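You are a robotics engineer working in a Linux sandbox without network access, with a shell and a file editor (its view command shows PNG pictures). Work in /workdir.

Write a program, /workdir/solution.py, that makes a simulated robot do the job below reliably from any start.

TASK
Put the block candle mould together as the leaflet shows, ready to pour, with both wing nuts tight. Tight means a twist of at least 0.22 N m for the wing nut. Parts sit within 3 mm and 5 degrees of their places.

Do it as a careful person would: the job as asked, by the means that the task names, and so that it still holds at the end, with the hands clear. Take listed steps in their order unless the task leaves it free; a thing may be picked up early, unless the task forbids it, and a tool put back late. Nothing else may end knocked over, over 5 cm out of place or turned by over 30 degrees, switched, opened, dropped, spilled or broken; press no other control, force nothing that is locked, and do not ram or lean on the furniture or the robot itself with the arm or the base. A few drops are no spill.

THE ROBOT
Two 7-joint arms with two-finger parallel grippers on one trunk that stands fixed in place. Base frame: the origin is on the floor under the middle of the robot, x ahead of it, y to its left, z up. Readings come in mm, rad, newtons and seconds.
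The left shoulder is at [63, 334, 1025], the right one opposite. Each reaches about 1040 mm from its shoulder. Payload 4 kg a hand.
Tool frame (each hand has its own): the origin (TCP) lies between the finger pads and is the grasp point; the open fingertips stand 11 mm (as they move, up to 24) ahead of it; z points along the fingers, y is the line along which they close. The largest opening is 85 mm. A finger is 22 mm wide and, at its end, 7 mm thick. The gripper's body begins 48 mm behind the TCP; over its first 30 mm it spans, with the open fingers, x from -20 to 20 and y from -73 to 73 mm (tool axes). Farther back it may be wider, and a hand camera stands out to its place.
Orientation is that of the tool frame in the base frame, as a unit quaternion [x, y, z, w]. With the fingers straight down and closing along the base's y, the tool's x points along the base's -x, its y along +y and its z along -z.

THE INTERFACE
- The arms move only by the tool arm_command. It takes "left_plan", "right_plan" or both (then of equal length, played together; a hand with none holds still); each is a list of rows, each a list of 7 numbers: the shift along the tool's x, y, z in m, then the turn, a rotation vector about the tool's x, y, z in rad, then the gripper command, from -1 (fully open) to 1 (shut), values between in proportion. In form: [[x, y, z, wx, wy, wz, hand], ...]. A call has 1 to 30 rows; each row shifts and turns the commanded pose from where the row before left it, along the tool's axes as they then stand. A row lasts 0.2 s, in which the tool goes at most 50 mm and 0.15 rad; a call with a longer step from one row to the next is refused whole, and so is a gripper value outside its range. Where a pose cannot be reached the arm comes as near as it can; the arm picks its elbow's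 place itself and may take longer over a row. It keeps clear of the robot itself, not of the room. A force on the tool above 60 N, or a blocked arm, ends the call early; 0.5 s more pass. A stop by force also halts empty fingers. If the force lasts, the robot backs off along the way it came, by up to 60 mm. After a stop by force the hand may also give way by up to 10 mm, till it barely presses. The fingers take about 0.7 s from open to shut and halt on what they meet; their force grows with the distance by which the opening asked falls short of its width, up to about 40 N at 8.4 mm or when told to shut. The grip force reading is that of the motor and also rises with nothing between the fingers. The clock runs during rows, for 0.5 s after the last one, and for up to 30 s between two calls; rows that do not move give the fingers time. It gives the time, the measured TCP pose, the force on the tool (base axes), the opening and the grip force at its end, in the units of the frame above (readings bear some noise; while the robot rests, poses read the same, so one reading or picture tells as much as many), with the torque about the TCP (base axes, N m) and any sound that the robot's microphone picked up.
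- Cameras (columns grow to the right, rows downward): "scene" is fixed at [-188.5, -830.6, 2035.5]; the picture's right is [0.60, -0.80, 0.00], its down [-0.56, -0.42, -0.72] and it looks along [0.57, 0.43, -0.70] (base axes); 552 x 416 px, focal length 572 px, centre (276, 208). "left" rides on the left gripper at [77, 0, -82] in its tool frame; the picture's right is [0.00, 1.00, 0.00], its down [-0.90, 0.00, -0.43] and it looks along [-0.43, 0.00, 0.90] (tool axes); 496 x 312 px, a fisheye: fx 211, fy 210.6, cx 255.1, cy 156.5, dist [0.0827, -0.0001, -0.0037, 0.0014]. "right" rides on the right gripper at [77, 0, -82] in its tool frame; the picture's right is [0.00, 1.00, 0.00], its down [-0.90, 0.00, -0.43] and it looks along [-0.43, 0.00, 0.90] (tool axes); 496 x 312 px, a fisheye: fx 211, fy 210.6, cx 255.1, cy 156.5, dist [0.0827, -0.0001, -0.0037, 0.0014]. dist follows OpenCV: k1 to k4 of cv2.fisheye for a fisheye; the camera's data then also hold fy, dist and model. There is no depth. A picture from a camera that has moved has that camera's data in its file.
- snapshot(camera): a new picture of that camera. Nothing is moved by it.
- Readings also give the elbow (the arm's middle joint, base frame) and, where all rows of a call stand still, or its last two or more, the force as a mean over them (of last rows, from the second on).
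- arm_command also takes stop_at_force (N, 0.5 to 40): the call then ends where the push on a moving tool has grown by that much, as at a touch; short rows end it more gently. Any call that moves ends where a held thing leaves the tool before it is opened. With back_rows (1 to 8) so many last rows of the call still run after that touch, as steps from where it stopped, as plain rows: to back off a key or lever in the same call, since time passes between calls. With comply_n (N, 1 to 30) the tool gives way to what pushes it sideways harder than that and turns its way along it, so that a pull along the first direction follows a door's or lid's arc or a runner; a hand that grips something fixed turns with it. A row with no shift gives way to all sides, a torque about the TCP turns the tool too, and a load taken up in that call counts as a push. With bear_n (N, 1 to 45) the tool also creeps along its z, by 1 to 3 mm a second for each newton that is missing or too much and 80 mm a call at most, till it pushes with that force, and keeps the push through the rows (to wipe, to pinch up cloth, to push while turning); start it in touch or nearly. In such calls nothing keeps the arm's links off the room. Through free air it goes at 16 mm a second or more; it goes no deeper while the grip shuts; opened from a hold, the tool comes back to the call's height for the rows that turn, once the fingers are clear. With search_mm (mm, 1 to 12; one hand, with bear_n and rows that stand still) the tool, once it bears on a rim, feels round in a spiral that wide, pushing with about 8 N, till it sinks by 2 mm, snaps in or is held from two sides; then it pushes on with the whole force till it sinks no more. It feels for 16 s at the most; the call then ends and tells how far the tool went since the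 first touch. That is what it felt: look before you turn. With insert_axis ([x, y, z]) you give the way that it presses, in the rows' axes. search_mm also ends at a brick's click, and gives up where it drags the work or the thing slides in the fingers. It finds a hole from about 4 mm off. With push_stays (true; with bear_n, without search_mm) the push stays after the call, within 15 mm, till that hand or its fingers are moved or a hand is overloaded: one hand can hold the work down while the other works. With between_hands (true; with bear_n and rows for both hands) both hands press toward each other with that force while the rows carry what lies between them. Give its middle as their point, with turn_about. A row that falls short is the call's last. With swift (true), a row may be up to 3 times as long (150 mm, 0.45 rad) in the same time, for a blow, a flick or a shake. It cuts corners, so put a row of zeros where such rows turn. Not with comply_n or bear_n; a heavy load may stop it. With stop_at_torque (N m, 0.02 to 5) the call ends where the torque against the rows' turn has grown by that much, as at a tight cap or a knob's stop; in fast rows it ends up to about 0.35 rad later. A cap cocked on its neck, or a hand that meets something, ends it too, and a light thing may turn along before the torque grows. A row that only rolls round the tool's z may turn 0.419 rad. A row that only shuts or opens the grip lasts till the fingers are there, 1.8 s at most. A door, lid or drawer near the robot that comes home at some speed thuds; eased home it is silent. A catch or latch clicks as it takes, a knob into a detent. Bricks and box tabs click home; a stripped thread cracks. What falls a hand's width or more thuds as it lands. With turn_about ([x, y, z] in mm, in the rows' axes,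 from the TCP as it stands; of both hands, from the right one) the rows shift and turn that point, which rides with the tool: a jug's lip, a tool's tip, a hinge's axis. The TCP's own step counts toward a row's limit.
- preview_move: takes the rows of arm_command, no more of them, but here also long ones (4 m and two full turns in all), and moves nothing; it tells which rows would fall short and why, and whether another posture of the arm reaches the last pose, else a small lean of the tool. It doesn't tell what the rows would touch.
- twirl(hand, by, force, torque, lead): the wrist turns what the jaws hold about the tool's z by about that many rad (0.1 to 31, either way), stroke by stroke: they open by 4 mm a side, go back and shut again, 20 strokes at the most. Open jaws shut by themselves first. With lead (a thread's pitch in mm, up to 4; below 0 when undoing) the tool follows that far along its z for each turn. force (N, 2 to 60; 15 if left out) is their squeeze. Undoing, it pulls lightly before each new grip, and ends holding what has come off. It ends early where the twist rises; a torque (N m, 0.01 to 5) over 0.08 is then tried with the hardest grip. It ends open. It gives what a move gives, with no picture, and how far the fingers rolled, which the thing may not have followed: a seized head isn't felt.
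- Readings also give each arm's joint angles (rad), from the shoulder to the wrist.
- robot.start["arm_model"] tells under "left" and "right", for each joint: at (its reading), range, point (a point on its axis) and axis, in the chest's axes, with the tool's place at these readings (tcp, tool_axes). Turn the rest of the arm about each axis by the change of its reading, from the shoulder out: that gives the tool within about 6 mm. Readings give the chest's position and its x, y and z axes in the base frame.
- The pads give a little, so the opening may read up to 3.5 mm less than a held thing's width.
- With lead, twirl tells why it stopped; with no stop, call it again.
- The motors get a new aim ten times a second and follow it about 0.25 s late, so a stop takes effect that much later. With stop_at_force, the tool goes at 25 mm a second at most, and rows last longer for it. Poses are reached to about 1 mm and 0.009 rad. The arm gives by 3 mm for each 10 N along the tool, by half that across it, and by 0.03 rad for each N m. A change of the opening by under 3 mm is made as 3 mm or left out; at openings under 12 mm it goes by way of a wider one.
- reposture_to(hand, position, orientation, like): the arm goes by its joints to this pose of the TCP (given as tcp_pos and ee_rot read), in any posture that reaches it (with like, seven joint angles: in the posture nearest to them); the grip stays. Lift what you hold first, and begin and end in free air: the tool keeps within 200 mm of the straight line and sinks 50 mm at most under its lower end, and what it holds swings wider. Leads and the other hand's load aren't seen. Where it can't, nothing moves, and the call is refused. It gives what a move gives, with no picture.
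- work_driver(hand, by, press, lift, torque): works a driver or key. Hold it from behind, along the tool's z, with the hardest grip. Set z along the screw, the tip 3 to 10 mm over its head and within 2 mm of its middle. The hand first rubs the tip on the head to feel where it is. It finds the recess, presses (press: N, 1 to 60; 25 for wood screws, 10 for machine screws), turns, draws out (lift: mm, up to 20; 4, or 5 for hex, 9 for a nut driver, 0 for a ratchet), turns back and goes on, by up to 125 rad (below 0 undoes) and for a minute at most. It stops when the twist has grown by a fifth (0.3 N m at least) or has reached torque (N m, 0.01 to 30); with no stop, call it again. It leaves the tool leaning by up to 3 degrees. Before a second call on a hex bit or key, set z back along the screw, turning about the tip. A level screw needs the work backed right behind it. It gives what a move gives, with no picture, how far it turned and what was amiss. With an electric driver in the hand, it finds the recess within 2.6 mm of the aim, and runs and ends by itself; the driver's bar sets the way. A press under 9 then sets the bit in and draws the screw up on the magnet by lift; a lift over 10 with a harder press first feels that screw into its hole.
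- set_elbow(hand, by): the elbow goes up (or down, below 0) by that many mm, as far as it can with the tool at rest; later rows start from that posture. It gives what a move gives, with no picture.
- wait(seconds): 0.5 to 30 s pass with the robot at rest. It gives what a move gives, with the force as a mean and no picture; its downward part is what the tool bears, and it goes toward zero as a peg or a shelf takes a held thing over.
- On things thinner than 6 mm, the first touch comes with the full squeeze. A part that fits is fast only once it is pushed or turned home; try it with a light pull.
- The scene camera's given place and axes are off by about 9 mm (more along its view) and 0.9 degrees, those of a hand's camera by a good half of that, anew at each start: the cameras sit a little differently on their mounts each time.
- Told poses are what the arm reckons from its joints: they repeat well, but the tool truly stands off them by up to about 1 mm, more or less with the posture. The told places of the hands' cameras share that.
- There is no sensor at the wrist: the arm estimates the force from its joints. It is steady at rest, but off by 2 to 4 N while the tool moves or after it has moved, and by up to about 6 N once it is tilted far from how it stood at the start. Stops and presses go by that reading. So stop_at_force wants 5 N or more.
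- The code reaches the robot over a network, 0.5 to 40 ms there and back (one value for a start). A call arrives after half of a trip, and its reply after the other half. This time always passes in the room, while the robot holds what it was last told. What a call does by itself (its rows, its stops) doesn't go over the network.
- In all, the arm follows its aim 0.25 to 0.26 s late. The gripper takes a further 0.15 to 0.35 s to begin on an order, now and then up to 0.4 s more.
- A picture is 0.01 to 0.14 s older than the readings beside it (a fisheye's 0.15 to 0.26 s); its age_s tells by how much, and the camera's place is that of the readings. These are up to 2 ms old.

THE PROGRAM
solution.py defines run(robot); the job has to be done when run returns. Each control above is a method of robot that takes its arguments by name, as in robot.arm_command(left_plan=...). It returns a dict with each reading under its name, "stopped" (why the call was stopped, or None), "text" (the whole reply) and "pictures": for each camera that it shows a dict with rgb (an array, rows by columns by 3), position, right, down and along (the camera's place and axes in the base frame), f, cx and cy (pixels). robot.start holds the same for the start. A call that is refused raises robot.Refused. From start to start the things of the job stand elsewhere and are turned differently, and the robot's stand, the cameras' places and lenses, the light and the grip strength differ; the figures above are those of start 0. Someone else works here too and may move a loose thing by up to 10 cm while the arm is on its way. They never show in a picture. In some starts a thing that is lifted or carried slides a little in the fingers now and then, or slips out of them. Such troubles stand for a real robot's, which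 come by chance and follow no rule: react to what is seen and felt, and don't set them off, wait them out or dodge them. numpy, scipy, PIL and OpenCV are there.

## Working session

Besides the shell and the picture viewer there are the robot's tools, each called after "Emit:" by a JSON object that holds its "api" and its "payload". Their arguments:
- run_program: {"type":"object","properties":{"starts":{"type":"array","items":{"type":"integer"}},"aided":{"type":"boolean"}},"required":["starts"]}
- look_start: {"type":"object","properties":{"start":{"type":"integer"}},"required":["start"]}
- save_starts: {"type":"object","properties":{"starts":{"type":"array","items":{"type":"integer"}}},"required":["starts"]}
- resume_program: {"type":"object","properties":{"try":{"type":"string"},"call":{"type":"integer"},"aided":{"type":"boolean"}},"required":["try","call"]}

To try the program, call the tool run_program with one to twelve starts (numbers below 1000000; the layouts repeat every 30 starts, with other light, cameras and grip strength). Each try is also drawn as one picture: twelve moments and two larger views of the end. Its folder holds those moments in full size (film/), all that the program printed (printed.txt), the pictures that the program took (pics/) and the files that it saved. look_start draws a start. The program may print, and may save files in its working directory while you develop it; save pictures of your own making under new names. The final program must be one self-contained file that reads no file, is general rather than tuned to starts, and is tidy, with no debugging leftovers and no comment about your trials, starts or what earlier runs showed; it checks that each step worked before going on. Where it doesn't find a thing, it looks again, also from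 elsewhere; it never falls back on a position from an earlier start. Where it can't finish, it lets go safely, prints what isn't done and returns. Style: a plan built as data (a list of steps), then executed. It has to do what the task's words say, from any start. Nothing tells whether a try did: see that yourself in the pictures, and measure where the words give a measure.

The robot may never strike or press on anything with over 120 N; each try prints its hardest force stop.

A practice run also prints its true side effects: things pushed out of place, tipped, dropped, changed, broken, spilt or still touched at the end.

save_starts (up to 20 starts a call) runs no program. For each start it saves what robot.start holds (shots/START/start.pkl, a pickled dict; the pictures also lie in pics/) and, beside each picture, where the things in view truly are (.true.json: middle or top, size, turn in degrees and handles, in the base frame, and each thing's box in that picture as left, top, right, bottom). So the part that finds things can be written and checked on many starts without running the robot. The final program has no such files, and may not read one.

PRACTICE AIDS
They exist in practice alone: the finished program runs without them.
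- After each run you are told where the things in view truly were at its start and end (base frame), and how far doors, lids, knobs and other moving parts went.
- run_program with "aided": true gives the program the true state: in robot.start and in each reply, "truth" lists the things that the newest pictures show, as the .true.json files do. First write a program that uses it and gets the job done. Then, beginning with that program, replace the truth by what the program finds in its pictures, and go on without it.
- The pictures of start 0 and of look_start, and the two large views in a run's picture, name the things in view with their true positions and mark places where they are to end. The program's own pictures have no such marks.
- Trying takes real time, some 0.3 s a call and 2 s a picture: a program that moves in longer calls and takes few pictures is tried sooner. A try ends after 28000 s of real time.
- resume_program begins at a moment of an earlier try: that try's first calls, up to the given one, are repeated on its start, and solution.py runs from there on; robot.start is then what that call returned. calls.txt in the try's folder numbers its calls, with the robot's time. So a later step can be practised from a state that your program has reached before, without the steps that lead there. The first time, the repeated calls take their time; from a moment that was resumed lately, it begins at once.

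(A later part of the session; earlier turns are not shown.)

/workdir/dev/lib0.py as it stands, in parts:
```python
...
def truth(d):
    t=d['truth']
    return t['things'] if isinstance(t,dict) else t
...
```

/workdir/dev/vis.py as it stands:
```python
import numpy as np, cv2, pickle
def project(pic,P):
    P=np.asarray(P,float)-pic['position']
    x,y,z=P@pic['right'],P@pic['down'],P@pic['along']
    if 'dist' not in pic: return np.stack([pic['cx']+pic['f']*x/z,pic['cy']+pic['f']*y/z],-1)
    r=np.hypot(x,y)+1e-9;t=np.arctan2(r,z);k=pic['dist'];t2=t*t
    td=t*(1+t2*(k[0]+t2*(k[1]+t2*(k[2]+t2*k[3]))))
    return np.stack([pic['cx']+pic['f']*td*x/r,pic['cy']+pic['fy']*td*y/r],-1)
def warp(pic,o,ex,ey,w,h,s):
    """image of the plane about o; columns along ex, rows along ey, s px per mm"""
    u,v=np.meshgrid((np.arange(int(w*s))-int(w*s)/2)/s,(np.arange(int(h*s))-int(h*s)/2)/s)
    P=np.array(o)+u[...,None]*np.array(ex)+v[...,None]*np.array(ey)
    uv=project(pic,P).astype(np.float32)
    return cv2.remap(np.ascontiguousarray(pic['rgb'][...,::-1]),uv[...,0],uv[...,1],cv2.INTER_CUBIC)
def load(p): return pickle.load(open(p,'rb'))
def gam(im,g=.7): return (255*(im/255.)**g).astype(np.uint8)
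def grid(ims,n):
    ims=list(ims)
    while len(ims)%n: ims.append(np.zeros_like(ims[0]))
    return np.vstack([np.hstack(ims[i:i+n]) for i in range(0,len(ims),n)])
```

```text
truly, at the start (base frame, mm): mould base middle [706.0, -231.0, 967.0], turned -103.0 degrees; mould seal middle [575.0, -146.0, 906.0], turned -108.0 degrees; mould half middle [636.0, 38.0, 945.0], turned -83.0 degrees; mould half middle [651.0, 164.0, 945.0], turned 116.0 degrees; wide clamp band middle [536.0, -47.0, 907.0], turned -92.0 degrees; narrow clamp band middle [564.0, 59.0, 907.0], turned -100.0 degrees; mould bridge middle [569.0, -481.0, 921.0], turned -84.0 degrees; wick pin middle [703.0, -418.0, 968.0], turned -84.0 degrees; filling funnel middle [712.0, -507.0, 963.0], turned -84.0 degrees; wing nut middle [629.0, -430.0, 918.0], turned -92.0 degrees; wing nut middle [638.0, -520.0, 918.0], turned -76.0 degrees; fittings rack middle [638.0, -474.0, 922.0], turned -84.0 degrees; leaflet middle [821.0, 97.0, 1033.0], turned -92.0 degrees
truly, at the end (base frame, mm): mould base middle [706.0, -231.0, 967.0], turned -103.0 degrees; mould seal middle [575.0, -146.0, 906.0], turned -108.0 degrees; mould half middle [636.0, 38.0, 945.0], turned -83.0 degrees; mould half middle [651.0, 164.0, 945.0], turned 116.0 degrees; wide clamp band middle [536.0, -47.0, 907.0], turned -92.0 degrees; narrow clamp band middle [564.0, 59.0, 907.0], turned -100.0 degrees; mould bridge middle [569.0, -481.0, 921.0], turned -84.0 degrees; wick pin middle [703.0, -418.0, 968.0], turned -84.0 degrees; filling funnel middle [712.0, -507.0, 963.0], turned -84.0 degrees; wing nut middle [629.0, -430.0, 918.0], turned -92.0 degrees; wing nut middle [638.0, -520.0, 918.0], turned -76.0 degrees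; fittings rack middle [638.0, -474.0, 922.0], turned -84.0 degrees; block candle middle [860.0, -550.0, 944.0], turned -76.0 degrees; block candle middle [860.0, -625.0, 944.0], turned -106.0 degrees; top black chest drawer middle [649.0, -190.0, 765.0], slid to 0.0 (shut 0.0, open 353.0)
truly, parts that move: top black chest drawer slides from 0 (shut) to 353 (open) mm: 0 at the start, 0 to 0 on the way, 0 at the end
left move [ 350  380 1200] err [ 21.9 -76.1   1.3] [-0.11 -0.23  0.  ] f [ 1.5 -0.8 -0.9] w 85.1 t 2.8 []
right move [ 373.5 -395.  1200. ] err [ 0.3  0.3 -0.6] [0. 0. 0.] f [ 0.4 -0.4 -0.9] w 85.1 t 3.7 []
sv0 [ 0.3  1.3 -1.1] [-0.482, 0.154, 0.023, 1.47, -0.239, 1.138, 0.562]
sv1 [ 0.9  0.1 -0.1] [-0.187, 0.056, -0.134, 1.578, -0.012, 1.073, 0.052]
sv2 [ 0.1 -0.9 -0.1] [0.124, 0.131, -0.311, 1.501, 0.237, 1.126, -0.482]
sv3 [-0.2 -0.2 -0.3] [0.459, 0.358, -0.419, 1.225, 0.478, 1.306, -0.892]
sv4 [-0.2 -0.1  0.1] [0.826, 0.702, -0.353, 0.646, 0.604, 1.59, -0.997]
mould_half1 [ 1.3 -0.3  0.1] [0.672, 0.791, -0.386, 0.922, 0.73, 1.031, -0.871]
mould_half0 [-0.  -0.1  1. ] [0.44, 0.545, -0.407, 1.368, 0.677, 0.801, -0.836]
narrow_clamp_band [-0.   0.1 -0.2] [0.546, 0.457, -0.407, 1.513, 0.74, 0.805, -1.025]
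mould_seal [ 0.6  0.2 -0.1] [-0.051, 0.183, -0.511, 1.773, 0.314, 0.623, -0.363]
cal0 [-1.2 -0.7 -1.1] [-0.168, 0.899, -0.806, 0.546, 0.4, 1.677, 0.944]
cal1 [ 0.4 -0.1  1.4] [-0.63, 0.541, -0.92, 1.457, 0.143, 0.7, 0.461]
cal2 [-0.2  0.8 -0.6] [-0.031, 0.559, -0.443, 1.007, 0.377, 1.204, -0.367]
cal3 [ 0.5 -1.   0.2] [0.518, 0.511, 0.099, 1.281, 0.634, 1.061, -1.285]
cal4 [-0.2  0.2 -0.2] [0.297, 0.976, 0.084, 0.223, 0.202, 1.911, -1.408]
pin [ 0.3 -0.2  0.9] [-0.389, 0.552, -0.407, 1.152, 0.204, 1.042, 0.019]
funnel [ 0.2  0.1 -1. ] [-0.564, 0.592, -0.426, 1.143, 0.143, 1.026, 0.208]
nut [-0.2 -0.1 -0.1] [-0.712, 0.496, -0.456, 1.51, 0.091, 0.768, 0.297]
bridge [-0.2  0.3 -0.2] [-0.771, 0.323, -0.496, 1.773, 0.03, 0.665, 0.312]

start 104: the program ran to its end; ended at 53 s after 40 calls; force stops 0; side effects: none; picture: runs/017_start104/film.png
truly, at the start (base frame, mm): mould base middle [623.0, -217.0, 967.0], turned -76.0 degrees; mould seal middle [639.0, -21.0, 906.0], turned -97.0 degrees; mould half middle [640.0, 59.0, 945.0], turned -95.0 degrees; mould half middle [674.0, 127.0, 945.0], turned 94.0 degrees; wide clamp band middle [547.0, -26.0, 907.0], turned -103.0 degrees; narrow clamp band middle [549.0, 78.0, 907.0], turned -106.0 degrees; mould bridge middle [581.0, -459.0, 921.0], turned -88.0 degrees; wick pin middle [719.0, -405.0, 968.0], turned -88.0 degrees; filling funnel middle [722.0, -495.0, 963.0], turned -88.0 degrees; wing nut middle [644.0, -412.0, 918.0], turned -96.0 degrees; wing nut middle [647.0, -502.0, 918.0], turned -80.0 degrees; fittings rack middle [651.0, -457.0, 922.0], turned -88.0 degrees; leaflet middle [822.0, 59.0, 1033.0], turned -93.0 degrees
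truly, at the end (base frame, mm): mould base middle [623.0, -217.0, 967.0], turned -76.0 degrees; mould seal middle [639.0, -21.0, 906.0], turned -97.0 degrees; mould half middle [640.0, 59.0, 945.0], turned -95.0 degrees; mould half middle [674.0, 127.0, 945.0], turned 94.0 degrees; wide clamp band middle [547.0, -26.0, 907.0], turned -103.0 degrees; narrow clamp band middle [549.0, 78.0, 907.0], turned -106.0 degrees; mould bridge middle [581.0, -459.0, 921.0], turned -88.0 degrees; wick pin middle [719.0, -405.0, 968.0], turned -88.0 degrees; filling funnel middle [722.0, -495.0, 963.0], turned -88.0 degrees; wing nut middle [644.0, -412.0, 918.0], turned -96.0 degrees; wing nut middle [647.0, -502.0, 918.0], turned -80.0 degrees; fittings rack middle [651.0, -457.0, 922.0], turned -88.0 degrees; block candle middle [860.0, -550.0, 944.0], turned -76.0 degrees; block candle middle [860.0, -625.0, 944.0], turned -106.0 degrees; top black chest drawer middle [649.0, -190.0, 765.0], slid to 0.0 (shut 0.0, open 353.0)
truly, parts that move: top black chest drawer slides from 0 (shut) to 353 (open) mm: 0 at the start, 0 to 0 on the way, 0 at the end
left move [ 350  380 1200] err [-0.6  0.6  0.6] [-0.23  0.    0.  ] f [0.7 0.1 0.5] w 85.1 t 4.9 []
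right move [ 451.4 -437.7 1200. ] err [ 0.4  0.1 -0.6] [-0.11 -0.11  0.  ] f [2.2 1.3 1.1] w 85.1 t 5.8 []
sv0 [-0.2 -0.9  0.4] [-0.518, 0.159, -0.023, 1.459, -0.218, 1.145, 0.552]
sv1 [0.9 0.9 0.5] [-0.225, 0.058, -0.178, 1.574, -0.01, 1.073, 0.056]
sv2 [ 0.4 -0.6 -0.3] [0.094, 0.133, -0.349, 1.501, 0.248, 1.126, -0.499]
sv3 [-0.6  0.1  0.1] [0.468, 0.351, -0.403, 1.236, 0.471, 1.292, -0.892]
sv4 [ 0.7 -0.1 -0.5] [0.817, 0.707, -0.38, 0.642, 0.623, 1.595, -0.995]
mould_half1 [ 0.5 -0.2  0.5] [0.592, 0.759, -0.386, 0.983, 0.698, 0.977, -0.81]
mould_half0 [-0.2  0.3  0.2] [0.469, 0.585, -0.422, 1.311, 0.712, 0.834, -0.869]
narrow_clamp_band [-0.1  0.4  0.7] [0.616, 0.466, -0.386, 1.491, 0.745, 0.841, -1.073]
mould_seal [1.2 0.2 0.4] [0.276, 0.459, -0.48, 1.407, 0.6, 0.819, -0.695]
cal0 [0.3 0.3 0.3] [-0.405, 0.757, -1.114, 1.03, 0.492, 1.491, 0.742]
cal1 [-0.4  0.3 -0.3] [-0.913, 0.45, -1.234, 1.721, 0.225, 0.613, 0.325]
cal2 [ 0.5 -0.5  0.4] [-0.197, 0.405, -0.707, 1.302, 0.476, 1.143, -0.532]
cal3 [ 0.4  1.2 -0.8] [0.48, 0.372, -0.136, 1.51, 0.784, 1.124, -1.517]
cal4 [-0.5 -0.7  0.1] [0.311, 0.646, -0.098, 0.888, 0.323, 1.616, -1.595]
pin [ 0.4 -0.1  0.2] [-0.401, 0.604, -0.511, 1.093, 0.305, 1.073, -0.054]
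funnel [-0.7 -0.3  0.5] [-0.583, 0.62, -0.532, 1.121, 0.246, 1.04, 0.124]
nut [ 0.1 -0.3 -0.1] [-0.724, 0.517, -0.553, 1.503, 0.206, 0.77, 0.171]
bridge [-0.2  0.1 -0.1] [-0.778, 0.347, -0.593, 1.758, 0.141, 0.668, 0.162]

start 105: the program ran to its end; ended at 52 s after 40 calls; force stops 0; side effects: none; picture: runs/017_start105/film.png
truly, at the start (base frame, mm): mould base middle [623.0, -233.0, 967.0], turned -93.0 degrees; mould seal middle [650.0, -57.0, 906.0], turned -93.0 degrees; mould half middle [643.0, 39.0, 945.0], turned -73.0 degrees; mould half middle [647.0, 113.0, 945.0], turned 120.0 degrees; wide clamp band middle [556.0, -67.0, 907.0], turned -94.0 degrees; narrow clamp band middle [552.0, 126.0, 907.0], turned -74.0 degrees; mould bridge middle [571.0, -486.0, 921.0], turned -73.0 degrees; wick pin middle [691.0, -398.0, 968.0], turned -73.0 degrees; filling funnel middle [717.0, -484.0, 963.0], turned -73.0 degrees; wing nut middle [621.0, -424.0, 918.0], turned -81.0 degrees; wing nut middle [647.0, -510.0, 918.0], turned -65.0 degrees; fittings rack middle [638.0, -466.0, 922.0], turned -73.0 degrees
truly, at the end (base frame, mm): mould base middle [623.0, -233.0, 967.0], turned -93.0 degrees; mould seal middle [650.0, -57.0, 906.0], turned -93.0 degrees; mould half middle [643.0, 39.0, 945.0], turned -73.0 degrees; mould half middle [647.0, 113.0, 945.0], turned 120.0 degrees; wide clamp band middle [556.0, -67.0, 907.0], turned -94.0 degrees; narrow clamp band middle [552.0, 126.0, 907.0], turned -74.0 degrees; mould bridge middle [571.0, -486.0, 921.0], turned -73.0 degrees; wick pin middle [691.0, -398.0, 968.0], turned -73.0 degrees; filling funnel middle [717.0, -484.0, 963.0], turned -73.0 degrees; wing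 nut middle [621.0, -424.0, 918.0], turned -81.0 degrees; wing nut middle [647.0, -510.0, 918.0], turned -65.0 degrees; fittings rack middle [638.0, -466.0, 922.0], turned -73.0 degrees; block candle middle [860.0, -550.0, 944.0], turned -76.0 degrees; block candle middle [860.0, -625.0, 944.0], turned -106.0 degrees; top black chest drawer middle [649.0, -190.0, 765.0], slid to 0.0 (shut 0.0, open 353.0)
truly, parts that move: top black chest drawer slides from 0 (shut) to 353 (open) mm: 0 at the start, 0 to 0 on the way, 0 at the end
left move [ 350  380 1200] err [-0.2  0.   0.2] [-0.23  0.11 -0.11] f [ 0.1 -1.2  0.3] w 85.0 t 3.8 []
right move [ 404.1 -364.6 1200. ] err [-0.4 -0.4  0.3] [ 0.23 -0.11 -0.11] f [ 0.6 -0.6 -1. ] w 85.0 t 4.7 []
sv0 [-0.3 -1.   0.4] [-0.469, 0.154, 0.037, 1.464, -0.232, 1.143, 0.559]
sv1 [-0.4  0.8  0. ] [-0.176, 0.049, -0.126, 1.587, -0.014, 1.065, 0.059]
sv2 [0.7 0.2 0. ] [0.133, 0.129, -0.302, 1.501, 0.234, 1.124, -0.485]
sv3 [-0.5 -0.5  0. ] [0.449, 0.36, -0.433, 1.225, 0.482, 1.307, -0.899]
sv4 [ 0.1 -0.4 -0.2] [0.819, 0.7, -0.367, 0.653, 0.611, 1.587, -0.998]
mould_half1 [0.3 0.1 0.8] [0.571, 0.686, -0.408, 1.124, 0.724, 0.934, -0.871]
mould_half0 [-0.3 -0.   0. ] [0.431, 0.56, -0.417, 1.347, 0.691, 0.808, -0.838]
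narrow_clamp_band [ 0.7  0.5 -0.5] [0.693, 0.56, -0.394, 1.346, 0.778, 0.922, -1.098]
mould_seal [-0.7 -0.3 -0.2] [0.183, 0.431, -0.483, 1.449, 0.539, 0.77, -0.599]
cal0 [-0.3 -0.   0.1] [-0.436, 0.752, -1.108, 1.037, 0.482, 1.492, 0.768]
cal1 [0.2 0.6 0.3] [-0.949, 0.456, -1.239, 1.714, 0.202, 0.632, 0.374]
cal2 [ 0.1 -0.8  0. ] [-0.246, 0.393, -0.716, 1.321, 0.456, 1.124, -0.497]
cal3 [0.4 0.8 0. ] [0.429, 0.349, -0.159, 1.545, 0.796, 1.093, -1.503]
cal4 [-0.6 -0.5 -0.1] [0.274, 0.637, -0.115, 0.904, 0.328, 1.611, -1.578]
pin [ 0.2 -0.7  0.9] [-0.424, 0.529, -0.513, 1.216, 0.283, 1.023, -0.072]
funnel [-0.1  0.1 -0.6] [-0.572, 0.6, -0.522, 1.155, 0.236, 1.021, 0.112]
nut [ 0.3 -0.5  0.8] [-0.735, 0.522, -0.546, 1.491, 0.192, 0.777, 0.199]
bridge [-0.5  1.  -1. ] [-0.88, 0.358, -0.637, 1.759, 0.126, 0.675, 0.239]

start 106: the program ran to its end; ended at 53 s after 40 calls; force stops 0; side effects: none; picture: runs/017_start106/film.png
truly, at the start (base frame, mm): mould base middle [616.0, -219.0, 967.0], turned -102.0 degrees; mould seal middle [647.0, -59.0, 906.0], turned -87.0 degrees; mould half middle [634.0, 43.0, 945.0], turned -88.0 degrees; mould half middle [636.0, 134.0, 945.0], turned 120.0 degrees; wide clamp band middle [540.0, -42.0, 907.0], turned -88.0 degrees; narrow clamp band middle [554.0, 41.0, 907.0], turned -71.0 degrees; mould bridge middle [559.0, -471.0, 921.0], turned -95.0 degrees; wick pin middle [702.0, -434.0, 968.0], turned -95.0 degrees; filling funnel middle [695.0, -523.0, 963.0], turned -95.0 degrees; wing nut middle [628.0, -432.0, 918.0], turned -103.0 degrees; wing nut middle [620.0, -522.0, 918.0], turned -87.0 degrees; fittings rack middle [629.0, -477.0, 922.0], turned -95.0 degrees; leaflet middle [806.0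, -8.0, 1033.0], turned -89.0 degrees
truly, at the end (base frame, mm): mould base middle [616.0, -219.0, 967.0], turned -102.0 degrees; mould seal middle [647.0, -59.0, 906.0], turned -87.0 degrees; mould half middle [634.0, 43.0, 945.0], turned -88.0 degrees; mould half middle [636.0, 134.0, 945.0], turned 120.0 degrees; wide clamp band middle [540.0, -42.0, 907.0], turned -88.0 degrees; narrow clamp band middle [554.0, 41.0, 907.0], turned -71.0 degrees; mould bridge middle [559.0, -471.0, 921.0], turned -95.0 degrees; wick pin middle [702.0, -434.0, 968.0], turned -95.0 degrees; filling funnel middle [695.0, -523.0, 963.0], turned -95.0 degrees; wing nut middle [628.0, -432.0, 918.0], turned -103.0 degrees; wing nut middle [620.0, -522.0, 918.0], turned -87.0 degrees; fittings rack middle [629.0, -477.0, 922.0], turned -95.0 degrees; block candle middle [860.0, -550.0, 944.0], turned -76.0 degrees; block candle middle [860.0, -625.0, 944.0], turned -106.0 degrees; top black chest drawer middle [649.0, -190.0, 765.0], slid to 0.0 (shut 0.0, open 353.0)
truly, parts that move: top black chest drawer slides from 0 (shut) to 353 (open) mm: 0 at the start, 0 to 0 on the way, 0 at the end
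left move [ 350  380 1200] err [ 0.   0.9 -0.9] [-0.23  0.    0.  ] f [ 0.  -1.   0.1] w 85.2 t 5.2 []
right move [ 405.1 -478.8 1200. ] err [-0.1  0.2 -0.1] [-0.   -0.11  0.  ] f [-0.2 -0.3 -0.3] w 85.2 t 6.1 []
sv0 [ 0.3 -0.4  0. ] [-0.539, 0.157, -0.052, 1.461, -0.208, 1.138, 0.539]
sv1 [0.2 0.2 1. ] [-0.25, 0.054, -0.202, 1.578, -0.01, 1.072, 0.054]
sv2 [-0.4  1.  -0.3] [0.072, 0.134, -0.374, 1.497, 0.244, 1.129, -0.496]
sv3 [-0.7 -0.1  0.2] [0.426, 0.365, -0.473, 1.222, 0.499, 1.314, -0.902]
sv4 [ 0.2 -0.4 -0.4] [0.815, 0.705, -0.394, 0.651, 0.641, 1.593, -1.007]
mould_half1 [ 1.  -0.   0.4] [0.6, 0.709, -0.443, 1.091, 0.77, 0.97, -0.923]
mould_half0 [-0.1  0.3  0.5] [0.426, 0.559, -0.456, 1.36, 0.726, 0.826, -0.874]
narrow_clamp_band [-0.8  0.5  0.1] [0.51, 0.414, -0.429, 1.587, 0.754, 0.777, -1.045]
mould_seal [-0.2 -0.5 -1.2] [0.148, 0.435, -0.536, 1.461, 0.579, 0.775, -0.63]
cal0 [-0.2 -0.   0.9] [-0.408, 0.724, -1.063, 1.056, 0.44, 1.473, 0.763]
cal1 [ 0.9 -0.5 -0.4] [-0.932, 0.424, -1.223, 1.74, 0.169, 0.604, 0.377]
cal2 [0.1 0.7 1.1] [-0.145, 0.365, -0.607, 1.33, 0.415, 1.119, -0.504]
cal3 [-0.5  0.1 -1.3] [0.55, 0.344, -0.038, 1.55, 0.752, 1.084, -1.501]
cal4 [ 0.3 -0.6  0. ] [0.351, 0.627, -0.003, 0.918, 0.262, 1.599, -1.567]
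pin [-1.4 -0.1  1. ] [-0.419, 0.552, -0.398, 1.152, 0.178, 1.042, 0.059]
funnel [ 0.   0.1 -0.5] [-0.609, 0.562, -0.421, 1.189, 0.113, 1.011, 0.251]
nut [0.2 0.  0.4] [-0.742, 0.459, -0.454, 1.566, 0.059, 0.747, 0.339]
bridge [0.  0.2 0. ] [-0.764, 0.291, -0.489, 1.81, 0.002, 0.654, 0.319]

start 107: the program ran to its end; ended at 54 s after 40 calls; force stops 0; side effects: none; picture: runs/017_start107/film.png
truly, at the start (base frame, mm): mould base middle [612.0, -222.0, 967.0], turned -99.0 degrees; mould seal middle [650.0, -78.0, 906.0], turned -92.0 degrees; mould half middle [650.0, 43.0, 945.0], turned -78.0 degrees; mould half middle [624.0, 98.0, 945.0], turned 88.0 degrees; wide clamp band middle [549.0, -50.0, 907.0], turned -118.0 degrees; narrow clamp band middle [569.0, 38.0, 907.0], turned -95.0 degrees; mould bridge middle [583.0, -446.0, 921.0], turned -98.0 degrees; wick pin middle [728.0, -416.0, 968.0], turned -98.0 degrees; filling funnel middle [716.0, -505.0, 963.0], turned -98.0 degrees; wing nut middle [653.0, -410.0, 918.0], turned -106.0 degrees; wing nut middle [641.0, -500.0, 918.0], turned -90.0 degrees; leaflet middle [805.0, 75.0, 1033.0], turned -88.0 degrees
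truly, at the end (base frame, mm): mould base middle [612.0, -222.0, 967.0], turned -99.0 degrees; mould seal middle [650.0, -78.0, 906.0], turned -92.0 degrees; mould half middle [650.0, 43.0, 945.0], turned -78.0 degrees; mould half middle [624.0, 98.0, 945.0], turned 88.0 degrees; wide clamp band middle [549.0, -50.0, 907.0], turned -118.0 degrees; narrow clamp band middle [569.0, 38.0, 907.0], turned -95.0 degrees; mould bridge middle [583.0, -446.0, 921.0], turned -98.0 degrees; wick pin middle [728.0, -416.0, 968.0], turned -98.0 degrees; filling funnel middle [716.0, -505.0, 963.0], turned -98.0 degrees; wing nut middle [653.0, -410.0, 918.0], turned -106.0 degrees; wing nut middle [641.0, -500.0, 918.0], turned -90.0 degrees; fittings rack middle [652.0, -456.0, 922.0], turned -98.0 degrees; block candle middle [860.0, -550.0, 944.0], turned -76.0 degrees; block candle middle [860.0, -625.0, 944.0], turned -106.0 degrees; top black chest drawer middle [649.0, -190.0, 765.0], slid to 0.0 (shut 0.0, open 353.0)
truly, parts that move: top black chest drawer slides from 0 (shut) to 353 (open) mm: 0 at the start, 0 to 0 on the way, 0 at the end
left move [ 350  380 1200] err [ 0.  -0.3 -0.9] [-0.23  0.   -0.11] f [ 2.9 -1.1  0.2] w 85.2 t 5.7 []
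right move [ 334.3 -316.5 1200. ] err [-0.1  0.   0.2] [ 0.11 -0.11  0.11] f [-0.4 -0.7  0.1] w 85.2 t 6.4 []
sv0 [-0.5 -0.1  0.4] [-0.511, 0.161, -0.017, 1.454, -0.218, 1.152, 0.55]
sv1 [0.6 0.4 0.2] [-0.22, 0.052, -0.169, 1.583, -0.016, 1.065, 0.052]
sv2 [-0.1 -0.3  0.3] [0.098, 0.131, -0.344, 1.501, 0.244, 1.127, -0.489]
sv3 [ 0.5  0.4 -0.1] [0.447, 0.361, -0.438, 1.225, 0.487, 1.306, -0.901]
sv4 [-0.3  0.2  0. ] [0.822, 0.702, -0.368, 0.649, 0.616, 1.592, -1.0]
mould_half1 [-0.  -0.2 -1. ] [0.555, 0.623, -0.419, 1.244, 0.737, 0.895, -0.927]
mould_half0 [ 0.3 -0.5  0.7] [0.424, 0.581, -0.433, 1.316, 0.698, 0.822, -0.831]
narrow_clamp_band [ 0.2  0.3 -0.1] [0.501, 0.433, -0.405, 1.552, 0.723, 0.771, -0.991]
mould_seal [-0.1 -0.5  0.2] [0.11, 0.415, -0.524, 1.48, 0.538, 0.754, -0.565]
cal0 [-0.7  0.1  0.6] [-0.421, 0.707, -1.044, 1.079, 0.414, 1.459, 0.768]
cal1 [ 0.2  0.5 -0.7] [-0.942, 0.394, -1.196, 1.756, 0.086, 0.592, 0.454]
cal2 [0.7 0.  0.2] [-0.106, 0.34, -0.524, 1.346, 0.358, 1.101, -0.454]
cal3 [-0.7  0.7 -0.5] [0.6, 0.335, 0.028, 1.562, 0.735, 1.077, -1.492]
cal4 [-0.2 -0.3  0.9] [0.377, 0.611, 0.058, 0.942, 0.229, 1.585, -1.543]
pin [ 0.2 -0.6 -0.6] [-0.332, 0.607, -0.344, 1.049, 0.175, 1.079, 0.038]
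funnel [-0.5  0.2 -0.3] [-0.531, 0.588, -0.372, 1.136, 0.106, 1.025, 0.223]
nut [-0.4 -0.1  0.3] [-0.637, 0.469, -0.396, 1.539, 0.066, 0.738, 0.278]
bridge [ 0.9 -0.1  0.2] [-0.618, 0.314, -0.415, 1.772, 0.038, 0.653, 0.22]

start 108: the program ran to its end; ended at 54 s after 40 calls; force stops 0; side effects: none; picture: runs/017_start108/film.png
truly, at the start (base frame, mm): mould base middle [653.0, -236.0, 967.0], turned -71.0 degrees; mould seal middle [658.0, -20.0, 906.0], turned -94.0 degrees; mould half middle [651.0, 46.0, 945.0], turned -92.0 degrees; mould half middle [679.0, 144.0, 945.0], turned 74.0 degrees; wide clamp band middle [564.0, -11.0, 907.0], turned -78.0 degrees; narrow clamp band middle [548.0, 118.0, 907.0], turned -71.0 degrees; mould bridge middle [589.0, -475.0, 921.0], turned -107.0 degrees; wick pin middle [737.0, -467.0, 968.0], turned -107.0 degrees; filling funnel middle [712.0, -553.0, 963.0], turned -107.0 degrees; wing nut middle [664.0, -450.0, 918.0], turned -115.0 degrees; wing nut middle [638.0, -536.0, 918.0], turned -99.0 degrees; leaflet middle [824.0, 90.0, 1033.0], turned -90.0 degrees; fittings rack middle [656.0, -495.0, 922.0], turned -107.0 degrees
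truly, at the end (base frame, mm): mould base middle [653.0, -236.0, 967.0], turned -71.0 degrees; mould seal middle [658.0, -20.0, 906.0], turned -94.0 degrees; mould half middle [651.0, 46.0, 945.0], turned -92.0 degrees; mould half middle [679.0, 144.0, 945.0], turned 74.0 degrees; wide clamp band middle [564.0, -11.0, 907.0], turned -78.0 degrees; narrow clamp band middle [548.0, 118.0, 907.0], turned -71.0 degrees; mould bridge middle [589.0, -475.0, 921.0], turned -107.0 degrees; wick pin middle [737.0, -467.0, 968.0], turned -107.0 degrees; filling funnel middle [712.0, -553.0, 963.0], turned -107.0 degrees; wing nut middle [664.0, -450.0, 918.0], turned -115.0 degrees; wing nut middle [638.0, -536.0, 918.0], turned -99.0 degrees; fittings rack middle [656.0, -495.0, 922.0], turned -107.0 degrees; block candle middle [860.0, -550.0, 944.0], turned -76.0 degrees; block candle middle [860.0, -625.0, 944.0], turned -106.0 degrees; top black chest drawer middle [649.0, -190.0, 765.0], slid to 0.0 (shut 0.0, open 353.0)
truly, parts that move: top black chest drawer slides from 0 (shut) to 353 (open) mm: 0 at the start, 0 to 0 on the way, 0 at the end
left move [ 350  380 1200] err [-0.3 -0.1 -0.1] [-0.23 -0.23 -0.11] f [ 0.4  0.8 -1.5] w 85.2 t 4.8 []
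right move [ 359.7 -407.5 1200. ] err [-0.1 -0.3  0. ] [ 0.   -0.11  0.  ] f [-0.2 -0.6 -1.1] w 85.2 t 5.5 []
sv0 [ 0.4  0.  -0.5] [-0.559, 0.161, -0.073, 1.457, -0.208, 1.143, 0.541]
sv1 [0.7 0.4 0.8] [-0.267, 0.059, -0.22, 1.574, -0.009, 1.073, 0.049]
sv2 [ 0.2  0.5 -0.2] [0.061, 0.134, -0.389, 1.499, 0.255, 1.127, -0.504]
sv3 [-0.7  0.2 -0.1] [0.45, 0.36, -0.436, 1.227, 0.487, 1.306, -0.901]
sv4 [-0.4 -0.9  0.2] [0.817, 0.696, -0.37, 0.66, 0.614, 1.583, -0.998]
mould_half1 [ 1.  -0.3 -0.2] [0.614, 0.81, -0.408, 0.887, 0.723, 1.033, -0.806]
mould_half0 [-0.4 -0.1 -0.3] [0.431, 0.583, -0.424, 1.312, 0.688, 0.815, -0.824]
narrow_clamp_band [ 0.2 -0.  -0.5] [0.679, 0.539, -0.401, 1.379, 0.78, 0.913, -1.107]
mould_seal [0.4 0.3 1.3] [0.272, 0.496, -0.476, 1.346, 0.592, 0.834, -0.656]
cal0 [-0.5  0.5 -1.5] [-0.377, 0.822, -1.103, 0.897, 0.531, 1.552, 0.799]
cal1 [-0.   0.3 -0.2] [-0.866, 0.518, -1.197, 1.634, 0.295, 0.654, 0.316]
cal2 [-0.3  0.2  0.9] [-0.209, 0.468, -0.698, 1.208, 0.482, 1.173, -0.471]
cal3 [ 0.7 -0.6  0.1] [0.433, 0.401, -0.105, 1.464, 0.775, 1.08, -1.443]
cal4 [-0.4  0.4 -0.8] [0.281, 0.721, -0.077, 0.752, 0.319, 1.663, -1.529]
pin [-0.5 -0.7 -1.3] [-0.469, 0.681, -0.501, 0.96, 0.276, 1.127, 0.066]
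funnel [-0.2  0.1  1.1] [-0.677, 0.654, -0.536, 1.059, 0.211, 1.08, 0.244]
nut [-0.3 -0.5  0.6] [-0.794, 0.529, -0.555, 1.484, 0.176, 0.789, 0.262]
bridge [-0.1  0.4  0. ] [-0.806, 0.382, -0.611, 1.716, 0.164, 0.689, 0.171]

start 109: the program ran to its end; ended at 52 s after 40 calls; force stops 0; side effects: none; picture: runs/017_start109/film.png
truly, at the start (base frame, mm): mould base middle [635.0, -208.0, 967.0], turned -94.0 degrees; mould seal middle [655.0, -18.0, 906.0], turned -80.0 degrees; mould half middle [625.0, 79.0, 945.0], turned -81.0 degrees; mould half middle [591.0, 160.0, 945.0], turned 124.0 degrees; wide clamp band middle [553.0, -51.0, 907.0], turned -100.0 degrees; narrow clamp band middle [549.0, 62.0, 907.0], turned -105.0 degrees; mould bridge middle [610.0, -450.0, 921.0], turned -82.0 degrees; wick pin middle [741.0, -381.0, 968.0], turned -82.0 degrees; filling funnel middle [754.0, -469.0, 963.0], turned -82.0 degrees; wing nut middle [668.0, -396.0, 918.0], turned -90.0 degrees; wing nut middle [681.0, -485.0, 918.0], turned -74.0 degrees; leaflet middle [821.0, 75.0, 1033.0], turned -86.0 degrees
truly, at the end (base frame, mm): mould base middle [635.0, -208.0, 967.0], turned -94.0 degrees; mould seal middle [655.0, -18.0, 906.0], turned -80.0 degrees; mould half middle [625.0, 79.0, 945.0], turned -81.0 degrees; mould half middle [591.0, 160.0, 945.0], turned 124.0 degrees; wide clamp band middle [553.0, -51.0, 907.0], turned -100.0 degrees; narrow clamp band middle [549.0, 62.0, 907.0], turned -105.0 degrees; mould bridge middle [610.0, -450.0, 921.0], turned -82.0 degrees; wick pin middle [741.0, -381.0, 968.0], turned -82.0 degrees; filling funnel middle [754.0, -469.0, 963.0], turned -82.0 degrees; wing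 nut middle [668.0, -396.0, 918.0], turned -90.0 degrees; wing nut middle [681.0, -485.0, 918.0], turned -74.0 degrees; fittings rack middle [679.0, -440.0, 922.0], turned -82.0 degrees; block candle middle [860.0, -550.0, 944.0], turned -76.0 degrees; block candle middle [860.0, -625.0, 944.0], turned -106.0 degrees; top black chest drawer middle [649.0, -190.0, 765.0], slid to 0.0 (shut 0.0, open 353.0)
truly, parts that move: top black chest drawer slides from 0 (shut) to 353 (open) mm: 0 at the start, 0 to 0 on the way, 0 at the end
left move [ 350  380 1200] err [-0.2  0.2 -0.5] [-0.34 -0.23  0.  ] f [-1.  -0.9  0. ] w 85.1 t 4.8 []
right move [ 357.1 -289.2 1200. ] err [-0.2  0.2 -0.3] [ 0.11 -0.11  0.  ] f [ 0.   0.2 -1. ] w 85.1 t 5.5 []
sv0 [-1.2 -1.7 -0.4] [-0.459, 0.157, 0.052, 1.463, -0.234, 1.15, 0.557]
sv1 [-0.3  1.7 -0.3] [-0.166, 0.049, -0.112, 1.587, -0.019, 1.065, 0.061]
sv2 [1. 0. 0.] [0.143, 0.131, -0.29, 1.497, 0.232, 1.126, -0.483]
sv3 [-0.1 -0.6 -0.1] [0.464, 0.356, -0.407, 1.227, 0.471, 1.302, -0.892]
sv4 [-0.7 -0.2  0. ] [0.827, 0.691, -0.346, 0.667, 0.602, 1.574, -0.993]
mould_half1 [-0.2  0.1  0.4] [0.702, 0.681, -0.408, 1.134, 0.778, 0.993, -1.023]
mould_half0 [0.6 0.2 0. ] [0.517, 0.593, -0.424, 1.297, 0.733, 0.862, -0.915]
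narrow_clamp_band [-0.3 -0.1 -0.2] [0.555, 0.445, -0.435, 1.538, 0.771, 0.822, -1.079]
mould_seal [ 0.5 -0.3  0. ] [0.271, 0.496, -0.489, 1.353, 0.613, 0.838, -0.682]
cal0 [ 0.5  0.3 -1.1] [-0.365, 0.785, -1.112, 0.979, 0.517, 1.506, 0.735]
cal1 [ 0.2 -0.6  0.5] [-0.857, 0.485, -1.232, 1.681, 0.312, 0.632, 0.243]
cal2 [0.1 0.9 0. ] [-0.171, 0.442, -0.721, 1.258, 0.51, 1.162, -0.559]
cal3 [ 0.3 -0.   0. ] [0.463, 0.408, -0.173, 1.461, 0.81, 1.152, -1.52]
cal4 [-0.4  0.   0.8] [0.305, 0.693, -0.141, 0.803, 0.351, 1.658, -1.604]
pin [-0.1  0.4 -1.5] [-0.326, 0.653, -0.508, 1.009, 0.349, 1.11, -0.112]
funnel [-0.6 -0.3  0.3] [-0.489, 0.684, -0.525, 1.002, 0.297, 1.096, 0.059]
nut [ 0.5 -1.4  0.5] [-0.641, 0.578, -0.545, 1.396, 0.262, 0.82, 0.094]
bridge [-0.6  1.   0. ] [-0.726, 0.407, -0.614, 1.686, 0.234, 0.691, 0.054]

start 110: the program ran to its end; ended at 54 s after 40 calls; force stops 0; side effects: none; picture: runs/017_start110/film.png
truly, at the start (base frame, mm): mould base middle [622.0, -227.0, 967.0], turned -77.0 degrees; mould seal middle [677.0, -28.0, 906.0], turned -86.0 degrees; mould half middle [671.0, 50.0, 945.0], turned -110.0 degrees; mould half middle [639.0, 150.0, 945.0], turned 68.0 degrees; wide clamp band middle [560.0, -18.0, 907.0], turned -100.0 degrees; narrow clamp band middle [536.0, 126.0, 907.0], turned -76.0 degrees; mould bridge middle [570.0, -477.0, 921.0], turned -101.0 degrees; wick pin middle [717.0, -456.0, 968.0], turned -101.0 degrees; filling funnel middle [700.0, -544.0, 963.0], turned -101.0 degrees; wing nut middle [643.0, -445.0, 918.0], turned -109.0 degrees; wing nut middle [625.0, -534.0, 918.0], turned -93.0 degrees; leaflet middle [825.0, 84.0, 1033.0], turned -88.0 degrees
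truly, at the end (base frame, mm): mould base middle [622.0, -227.0, 967.0], turned -77.0 degrees; mould seal middle [677.0, -28.0, 906.0], turned -86.0 degrees; mould half middle [671.0, 50.0, 945.0], turned -110.0 degrees; mould half middle [639.0, 150.0, 945.0], turned 68.0 degrees; wide clamp band middle [560.0, -18.0, 907.0], turned -100.0 degrees; narrow clamp band middle [536.0, 126.0, 907.0], turned -76.0 degrees; mould bridge middle [570.0, -477.0, 921.0], turned -101.0 degrees; wick pin middle [717.0, -456.0, 968.0], turned -101.0 degrees; filling funnel middle [700.0, -544.0, 963.0], turned -101.0 degrees; wing nut middle [643.0, -445.0, 918.0], turned -109.0 degrees; wing nut middle [625.0, -534.0, 918.0], turned -93.0 degrees; fittings rack middle [639.0, -491.0, 922.0], turned -101.0 degrees; block candle middle [860.0, -550.0, 944.0], turned -76.0 degrees; block candle middle [860.0, -625.0, 944.0], turned -106.0 degrees; top black chest drawer middle [649.0, -190.0, 765.0], slid to 0.0 (shut 0.0, open 353.0)
truly, parts that move: top black chest drawer slides from 0 (shut) to 353 (open) mm: 0 at the start, 0 to 0 on the way, 0 at the end
left move [ 350  380 1200] err [ 0.9 -0.5 -0.1] [ 0.   -0.11  0.11] f [ 1.8 -1.2  1. ] w 85.1 t 5.3 []
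right move [ 322.7 -326.3 1200. ] err [ 0.2 -0.2  0. ] [-0.   -0.11  0.  ] f [-1.  -1.2 -1.3] w 85.1 t 6.0 []
sv0 [-1.1 -0.7 -1.6] [-0.433, 0.157, 0.086, 1.466, -0.248, 1.15, 0.567]
sv1 [-0.1  0.7  0.1] [-0.138, 0.049, -0.082, 1.585, -0.023, 1.066, 0.068]
sv2 [ 0.5  0.5 -0.3] [0.164, 0.129, -0.264, 1.497, 0.223, 1.127, -0.475]
sv3 [ 0.1 -0.3 -0.3] [0.489, 0.351, -0.374, 1.23, 0.463, 1.295, -0.885]
sv4 [-0.1  0.  -0.3] [0.838, 0.696, -0.316, 0.653, 0.579, 1.58, -0.986]
mould_half1 [-0.4  0.2  0.3] [0.668, 0.733, -0.354, 1.021, 0.696, 0.988, -0.881]
mould_half0 [ 0.1 -0.6  0.3] [0.454, 0.623, -0.377, 1.23, 0.644, 0.836, -0.766]
narrow_clamp_band [-0.   0.4 -0.5] [0.747, 0.529, -0.333, 1.386, 0.744, 0.902, -1.108]
mould_seal [0.1 0.5 0.1] [0.284, 0.515, -0.414, 1.304, 0.538, 0.827, -0.586]
cal0 [-0.7 -0.3  0. ] [-0.405, 0.707, -0.99, 1.051, 0.382, 1.452, 0.817]
cal1 [-0.3  0.5  0.1] [-0.901, 0.405, -1.145, 1.719, 0.077, 0.618, 0.476]
cal2 [ 0.1 -0.5  0.1] [-0.091, 0.353, -0.485, 1.325, 0.344, 1.1, -0.433]
cal3 [0.4 0.3 0. ] [0.611, 0.346, 0.08, 1.543, 0.702, 1.052, -1.447]
cal4 [ 0.2 -0.3  0.1] [0.382, 0.63, 0.105, 0.911, 0.201, 1.587, -1.511]
pin [-1.  -0.9 -1. ] [-0.457, 0.613, -0.442, 1.063, 0.206, 1.084, 0.086]
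funnel [0.2 0.7 1.2] [-0.651, 0.599, -0.464, 1.136, 0.15, 1.035, 0.267]
nut [-0.3  0.6 -0.2] [-0.775, 0.487, -0.492, 1.531, 0.098, 0.766, 0.318]
bridge [-0.1  0.1  0.3] [-0.784, 0.323, -0.524, 1.775, 0.051, 0.663, 0.279]

start 111: the program ran to its end; ended at 54 s after 40 calls; force stops 0; side effects: none; picture: runs/017_start111/film.png
truly, at the start (base frame, mm): mould base middle [653.0, -240.0, 967.0], turned -89.0 degrees; mould seal middle [536.0, -177.0, 906.0], turned -83.0 degrees; mould half middle [640.0, 21.0, 945.0], turned -76.0 degrees; mould half middle [642.0, 152.0, 945.0], turned 99.0 degrees; wide clamp band middle [550.0, -80.0, 907.0], turned -77.0 degrees; narrow clamp band middle [574.0, 105.0, 907.0], turned -85.0 degrees; mould bridge middle [566.0, -450.0, 921.0], turned -88.0 degrees; wick pin middle [704.0, -395.0, 968.0], turned -88.0 degrees; filling funnel middle [708.0, -484.0, 963.0], turned -88.0 degrees; wing nut middle [630.0, -402.0, 918.0], turned -96.0 degrees; wing nut middle [633.0, -492.0, 918.0], turned -80.0 degrees; fittings rack middle [636.0, -447.0, 922.0], turned -88.0 degrees; leaflet middle [810.0, 85.0, 1033.0], turned -85.0 degrees
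truly, at the end (base frame, mm): mould base middle [653.0, -240.0, 967.0], turned -89.0 degrees; mould seal middle [536.0, -177.0, 906.0], turned -83.0 degrees; mould half middle [640.0, 21.0, 945.0], turned -76.0 degrees; mould half middle [642.0, 152.0, 945.0], turned 99.0 degrees; wide clamp band middle [550.0, -80.0, 907.0], turned -77.0 degrees; narrow clamp band middle [574.0, 105.0, 907.0], turned -85.0 degrees; mould bridge middle [566.0, -450.0, 921.0], turned -88.0 degrees; wick pin middle [704.0, -395.0, 968.0], turned -88.0 degrees; filling funnel middle [708.0, -484.0, 963.0], turned -88.0 degrees; wing nut middle [630.0, -402.0, 918.0], turned -96.0 degrees; wing nut middle [633.0, -492.0, 918.0], turned -80.0 degrees; fittings rack middle [636.0, -447.0, 922.0], turned -88.0 degrees; block candle middle [860.0, -550.0, 944.0], turned -76.0 degrees; block candle middle [860.0, -625.0, 944.0], turned -106.0 degrees; top black chest drawer middle [649.0, -190.0, 765.0], slid to 0.0 (shut 0.0, open 353.0)
truly, parts that move: top black chest drawer slides from 0 (shut) to 353 (open) mm: 0 at the start, 0 to 0 on the way, 0 at the end
left move [ 350  380 1200] err [0.  0.3 0. ] [-0.23  0.   -0.11] f [-1.   1.2  0.6] w 85.2 t 4.8 []
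right move [ 387.5 -493.2 1200. ] err [ 0.1  0.3 -0.6] [-0.11 -0.11 -0.11] f [ 0.7 -1.   0.2] w 85.2 t 5.7 []
sv0 [0.1 0.2 0. ] [-0.496, 0.161, -0.002, 1.456, -0.216, 1.15, 0.545]
sv1 [-0.3  0.3  0.3] [-0.209, 0.052, -0.154, 1.581, -0.021, 1.07, 0.066]
sv2 [-0.6 -0.1 -0.6] [0.112, 0.129, -0.33, 1.506, 0.244, 1.122, -0.492]
sv3 [ 0.3  0.2 -0.3] [0.442, 0.363, -0.45, 1.227, 0.496, 1.307, -0.906]
sv4 [-0.4 -0.9  0.4] [0.815, 0.698, -0.38, 0.658, 0.625, 1.587, -1.002]
mould_half1 [-0.   0.3  0. ] [0.642, 0.756, -0.422, 0.997, 0.754, 1.016, -0.902]
mould_half0 [ 0.8 -0.3 -0.4] [0.375, 0.532, -0.445, 1.407, 0.695, 0.771, -0.829]
narrow_clamp_band [0.4 0.7 0.9] [0.616, 0.557, -0.421, 1.353, 0.771, 0.899, -1.045]
mould_seal [-1.1  0.2  0.1] [-0.274, 0.065, -0.649, 1.901, 0.182, 0.585, -0.222]
cal0 [ 0.2 -0.3 -0.5] [-0.293, 0.731, -0.768, 0.892, 0.272, 1.51, 0.937]
cal1 [-0.  -0.4  0.6] [-0.728, 0.396, -0.878, 1.63, -0.115, 0.651, 0.665]
cal2 [-0.3  1.2  0.5] [0.059, 0.393, -0.216, 1.23, 0.213, 1.105, -0.298]
cal3 [ 0.5 -0.  -0.8] [0.764, 0.405, 0.4, 1.482, 0.534, 0.967, -1.271]
cal4 [-0.4 -0.2 -0.4] [0.436, 0.719, 0.368, 0.77, 0.019, 1.635, -1.372]
pin [-0.8 -0.3 -0.1] [-0.187, 0.511, -0.101, 1.178, 0.0, 1.019, 0.106]
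funnel [ 0.1 -0.2 -0.4] [-0.374, 0.529, -0.124, 1.203, -0.068, 0.995, 0.3]
nut [-0.8  0.2 -0.5] [-0.475, 0.424, -0.159, 1.578, -0.119, 0.735, 0.41]
bridge [ 0.4 -0.1  0.1] [-0.469, 0.258, -0.18, 1.824, -0.138, 0.646, 0.403]
```

```bash
cd /workdir
python3 - <<'E'
import sys;sys.path.insert(0,'dev')
from vis import *
ims=[]
for s in (100,103,105,108,111):
  for n in ['sv0','sv2','sv4']:
    ims.append(cv2.imread(f'runs/017_start{s}/{n}.png'))
cv2.imwrite('view/a.png',grid(ims,3))
E
```

```text
(no output)
```

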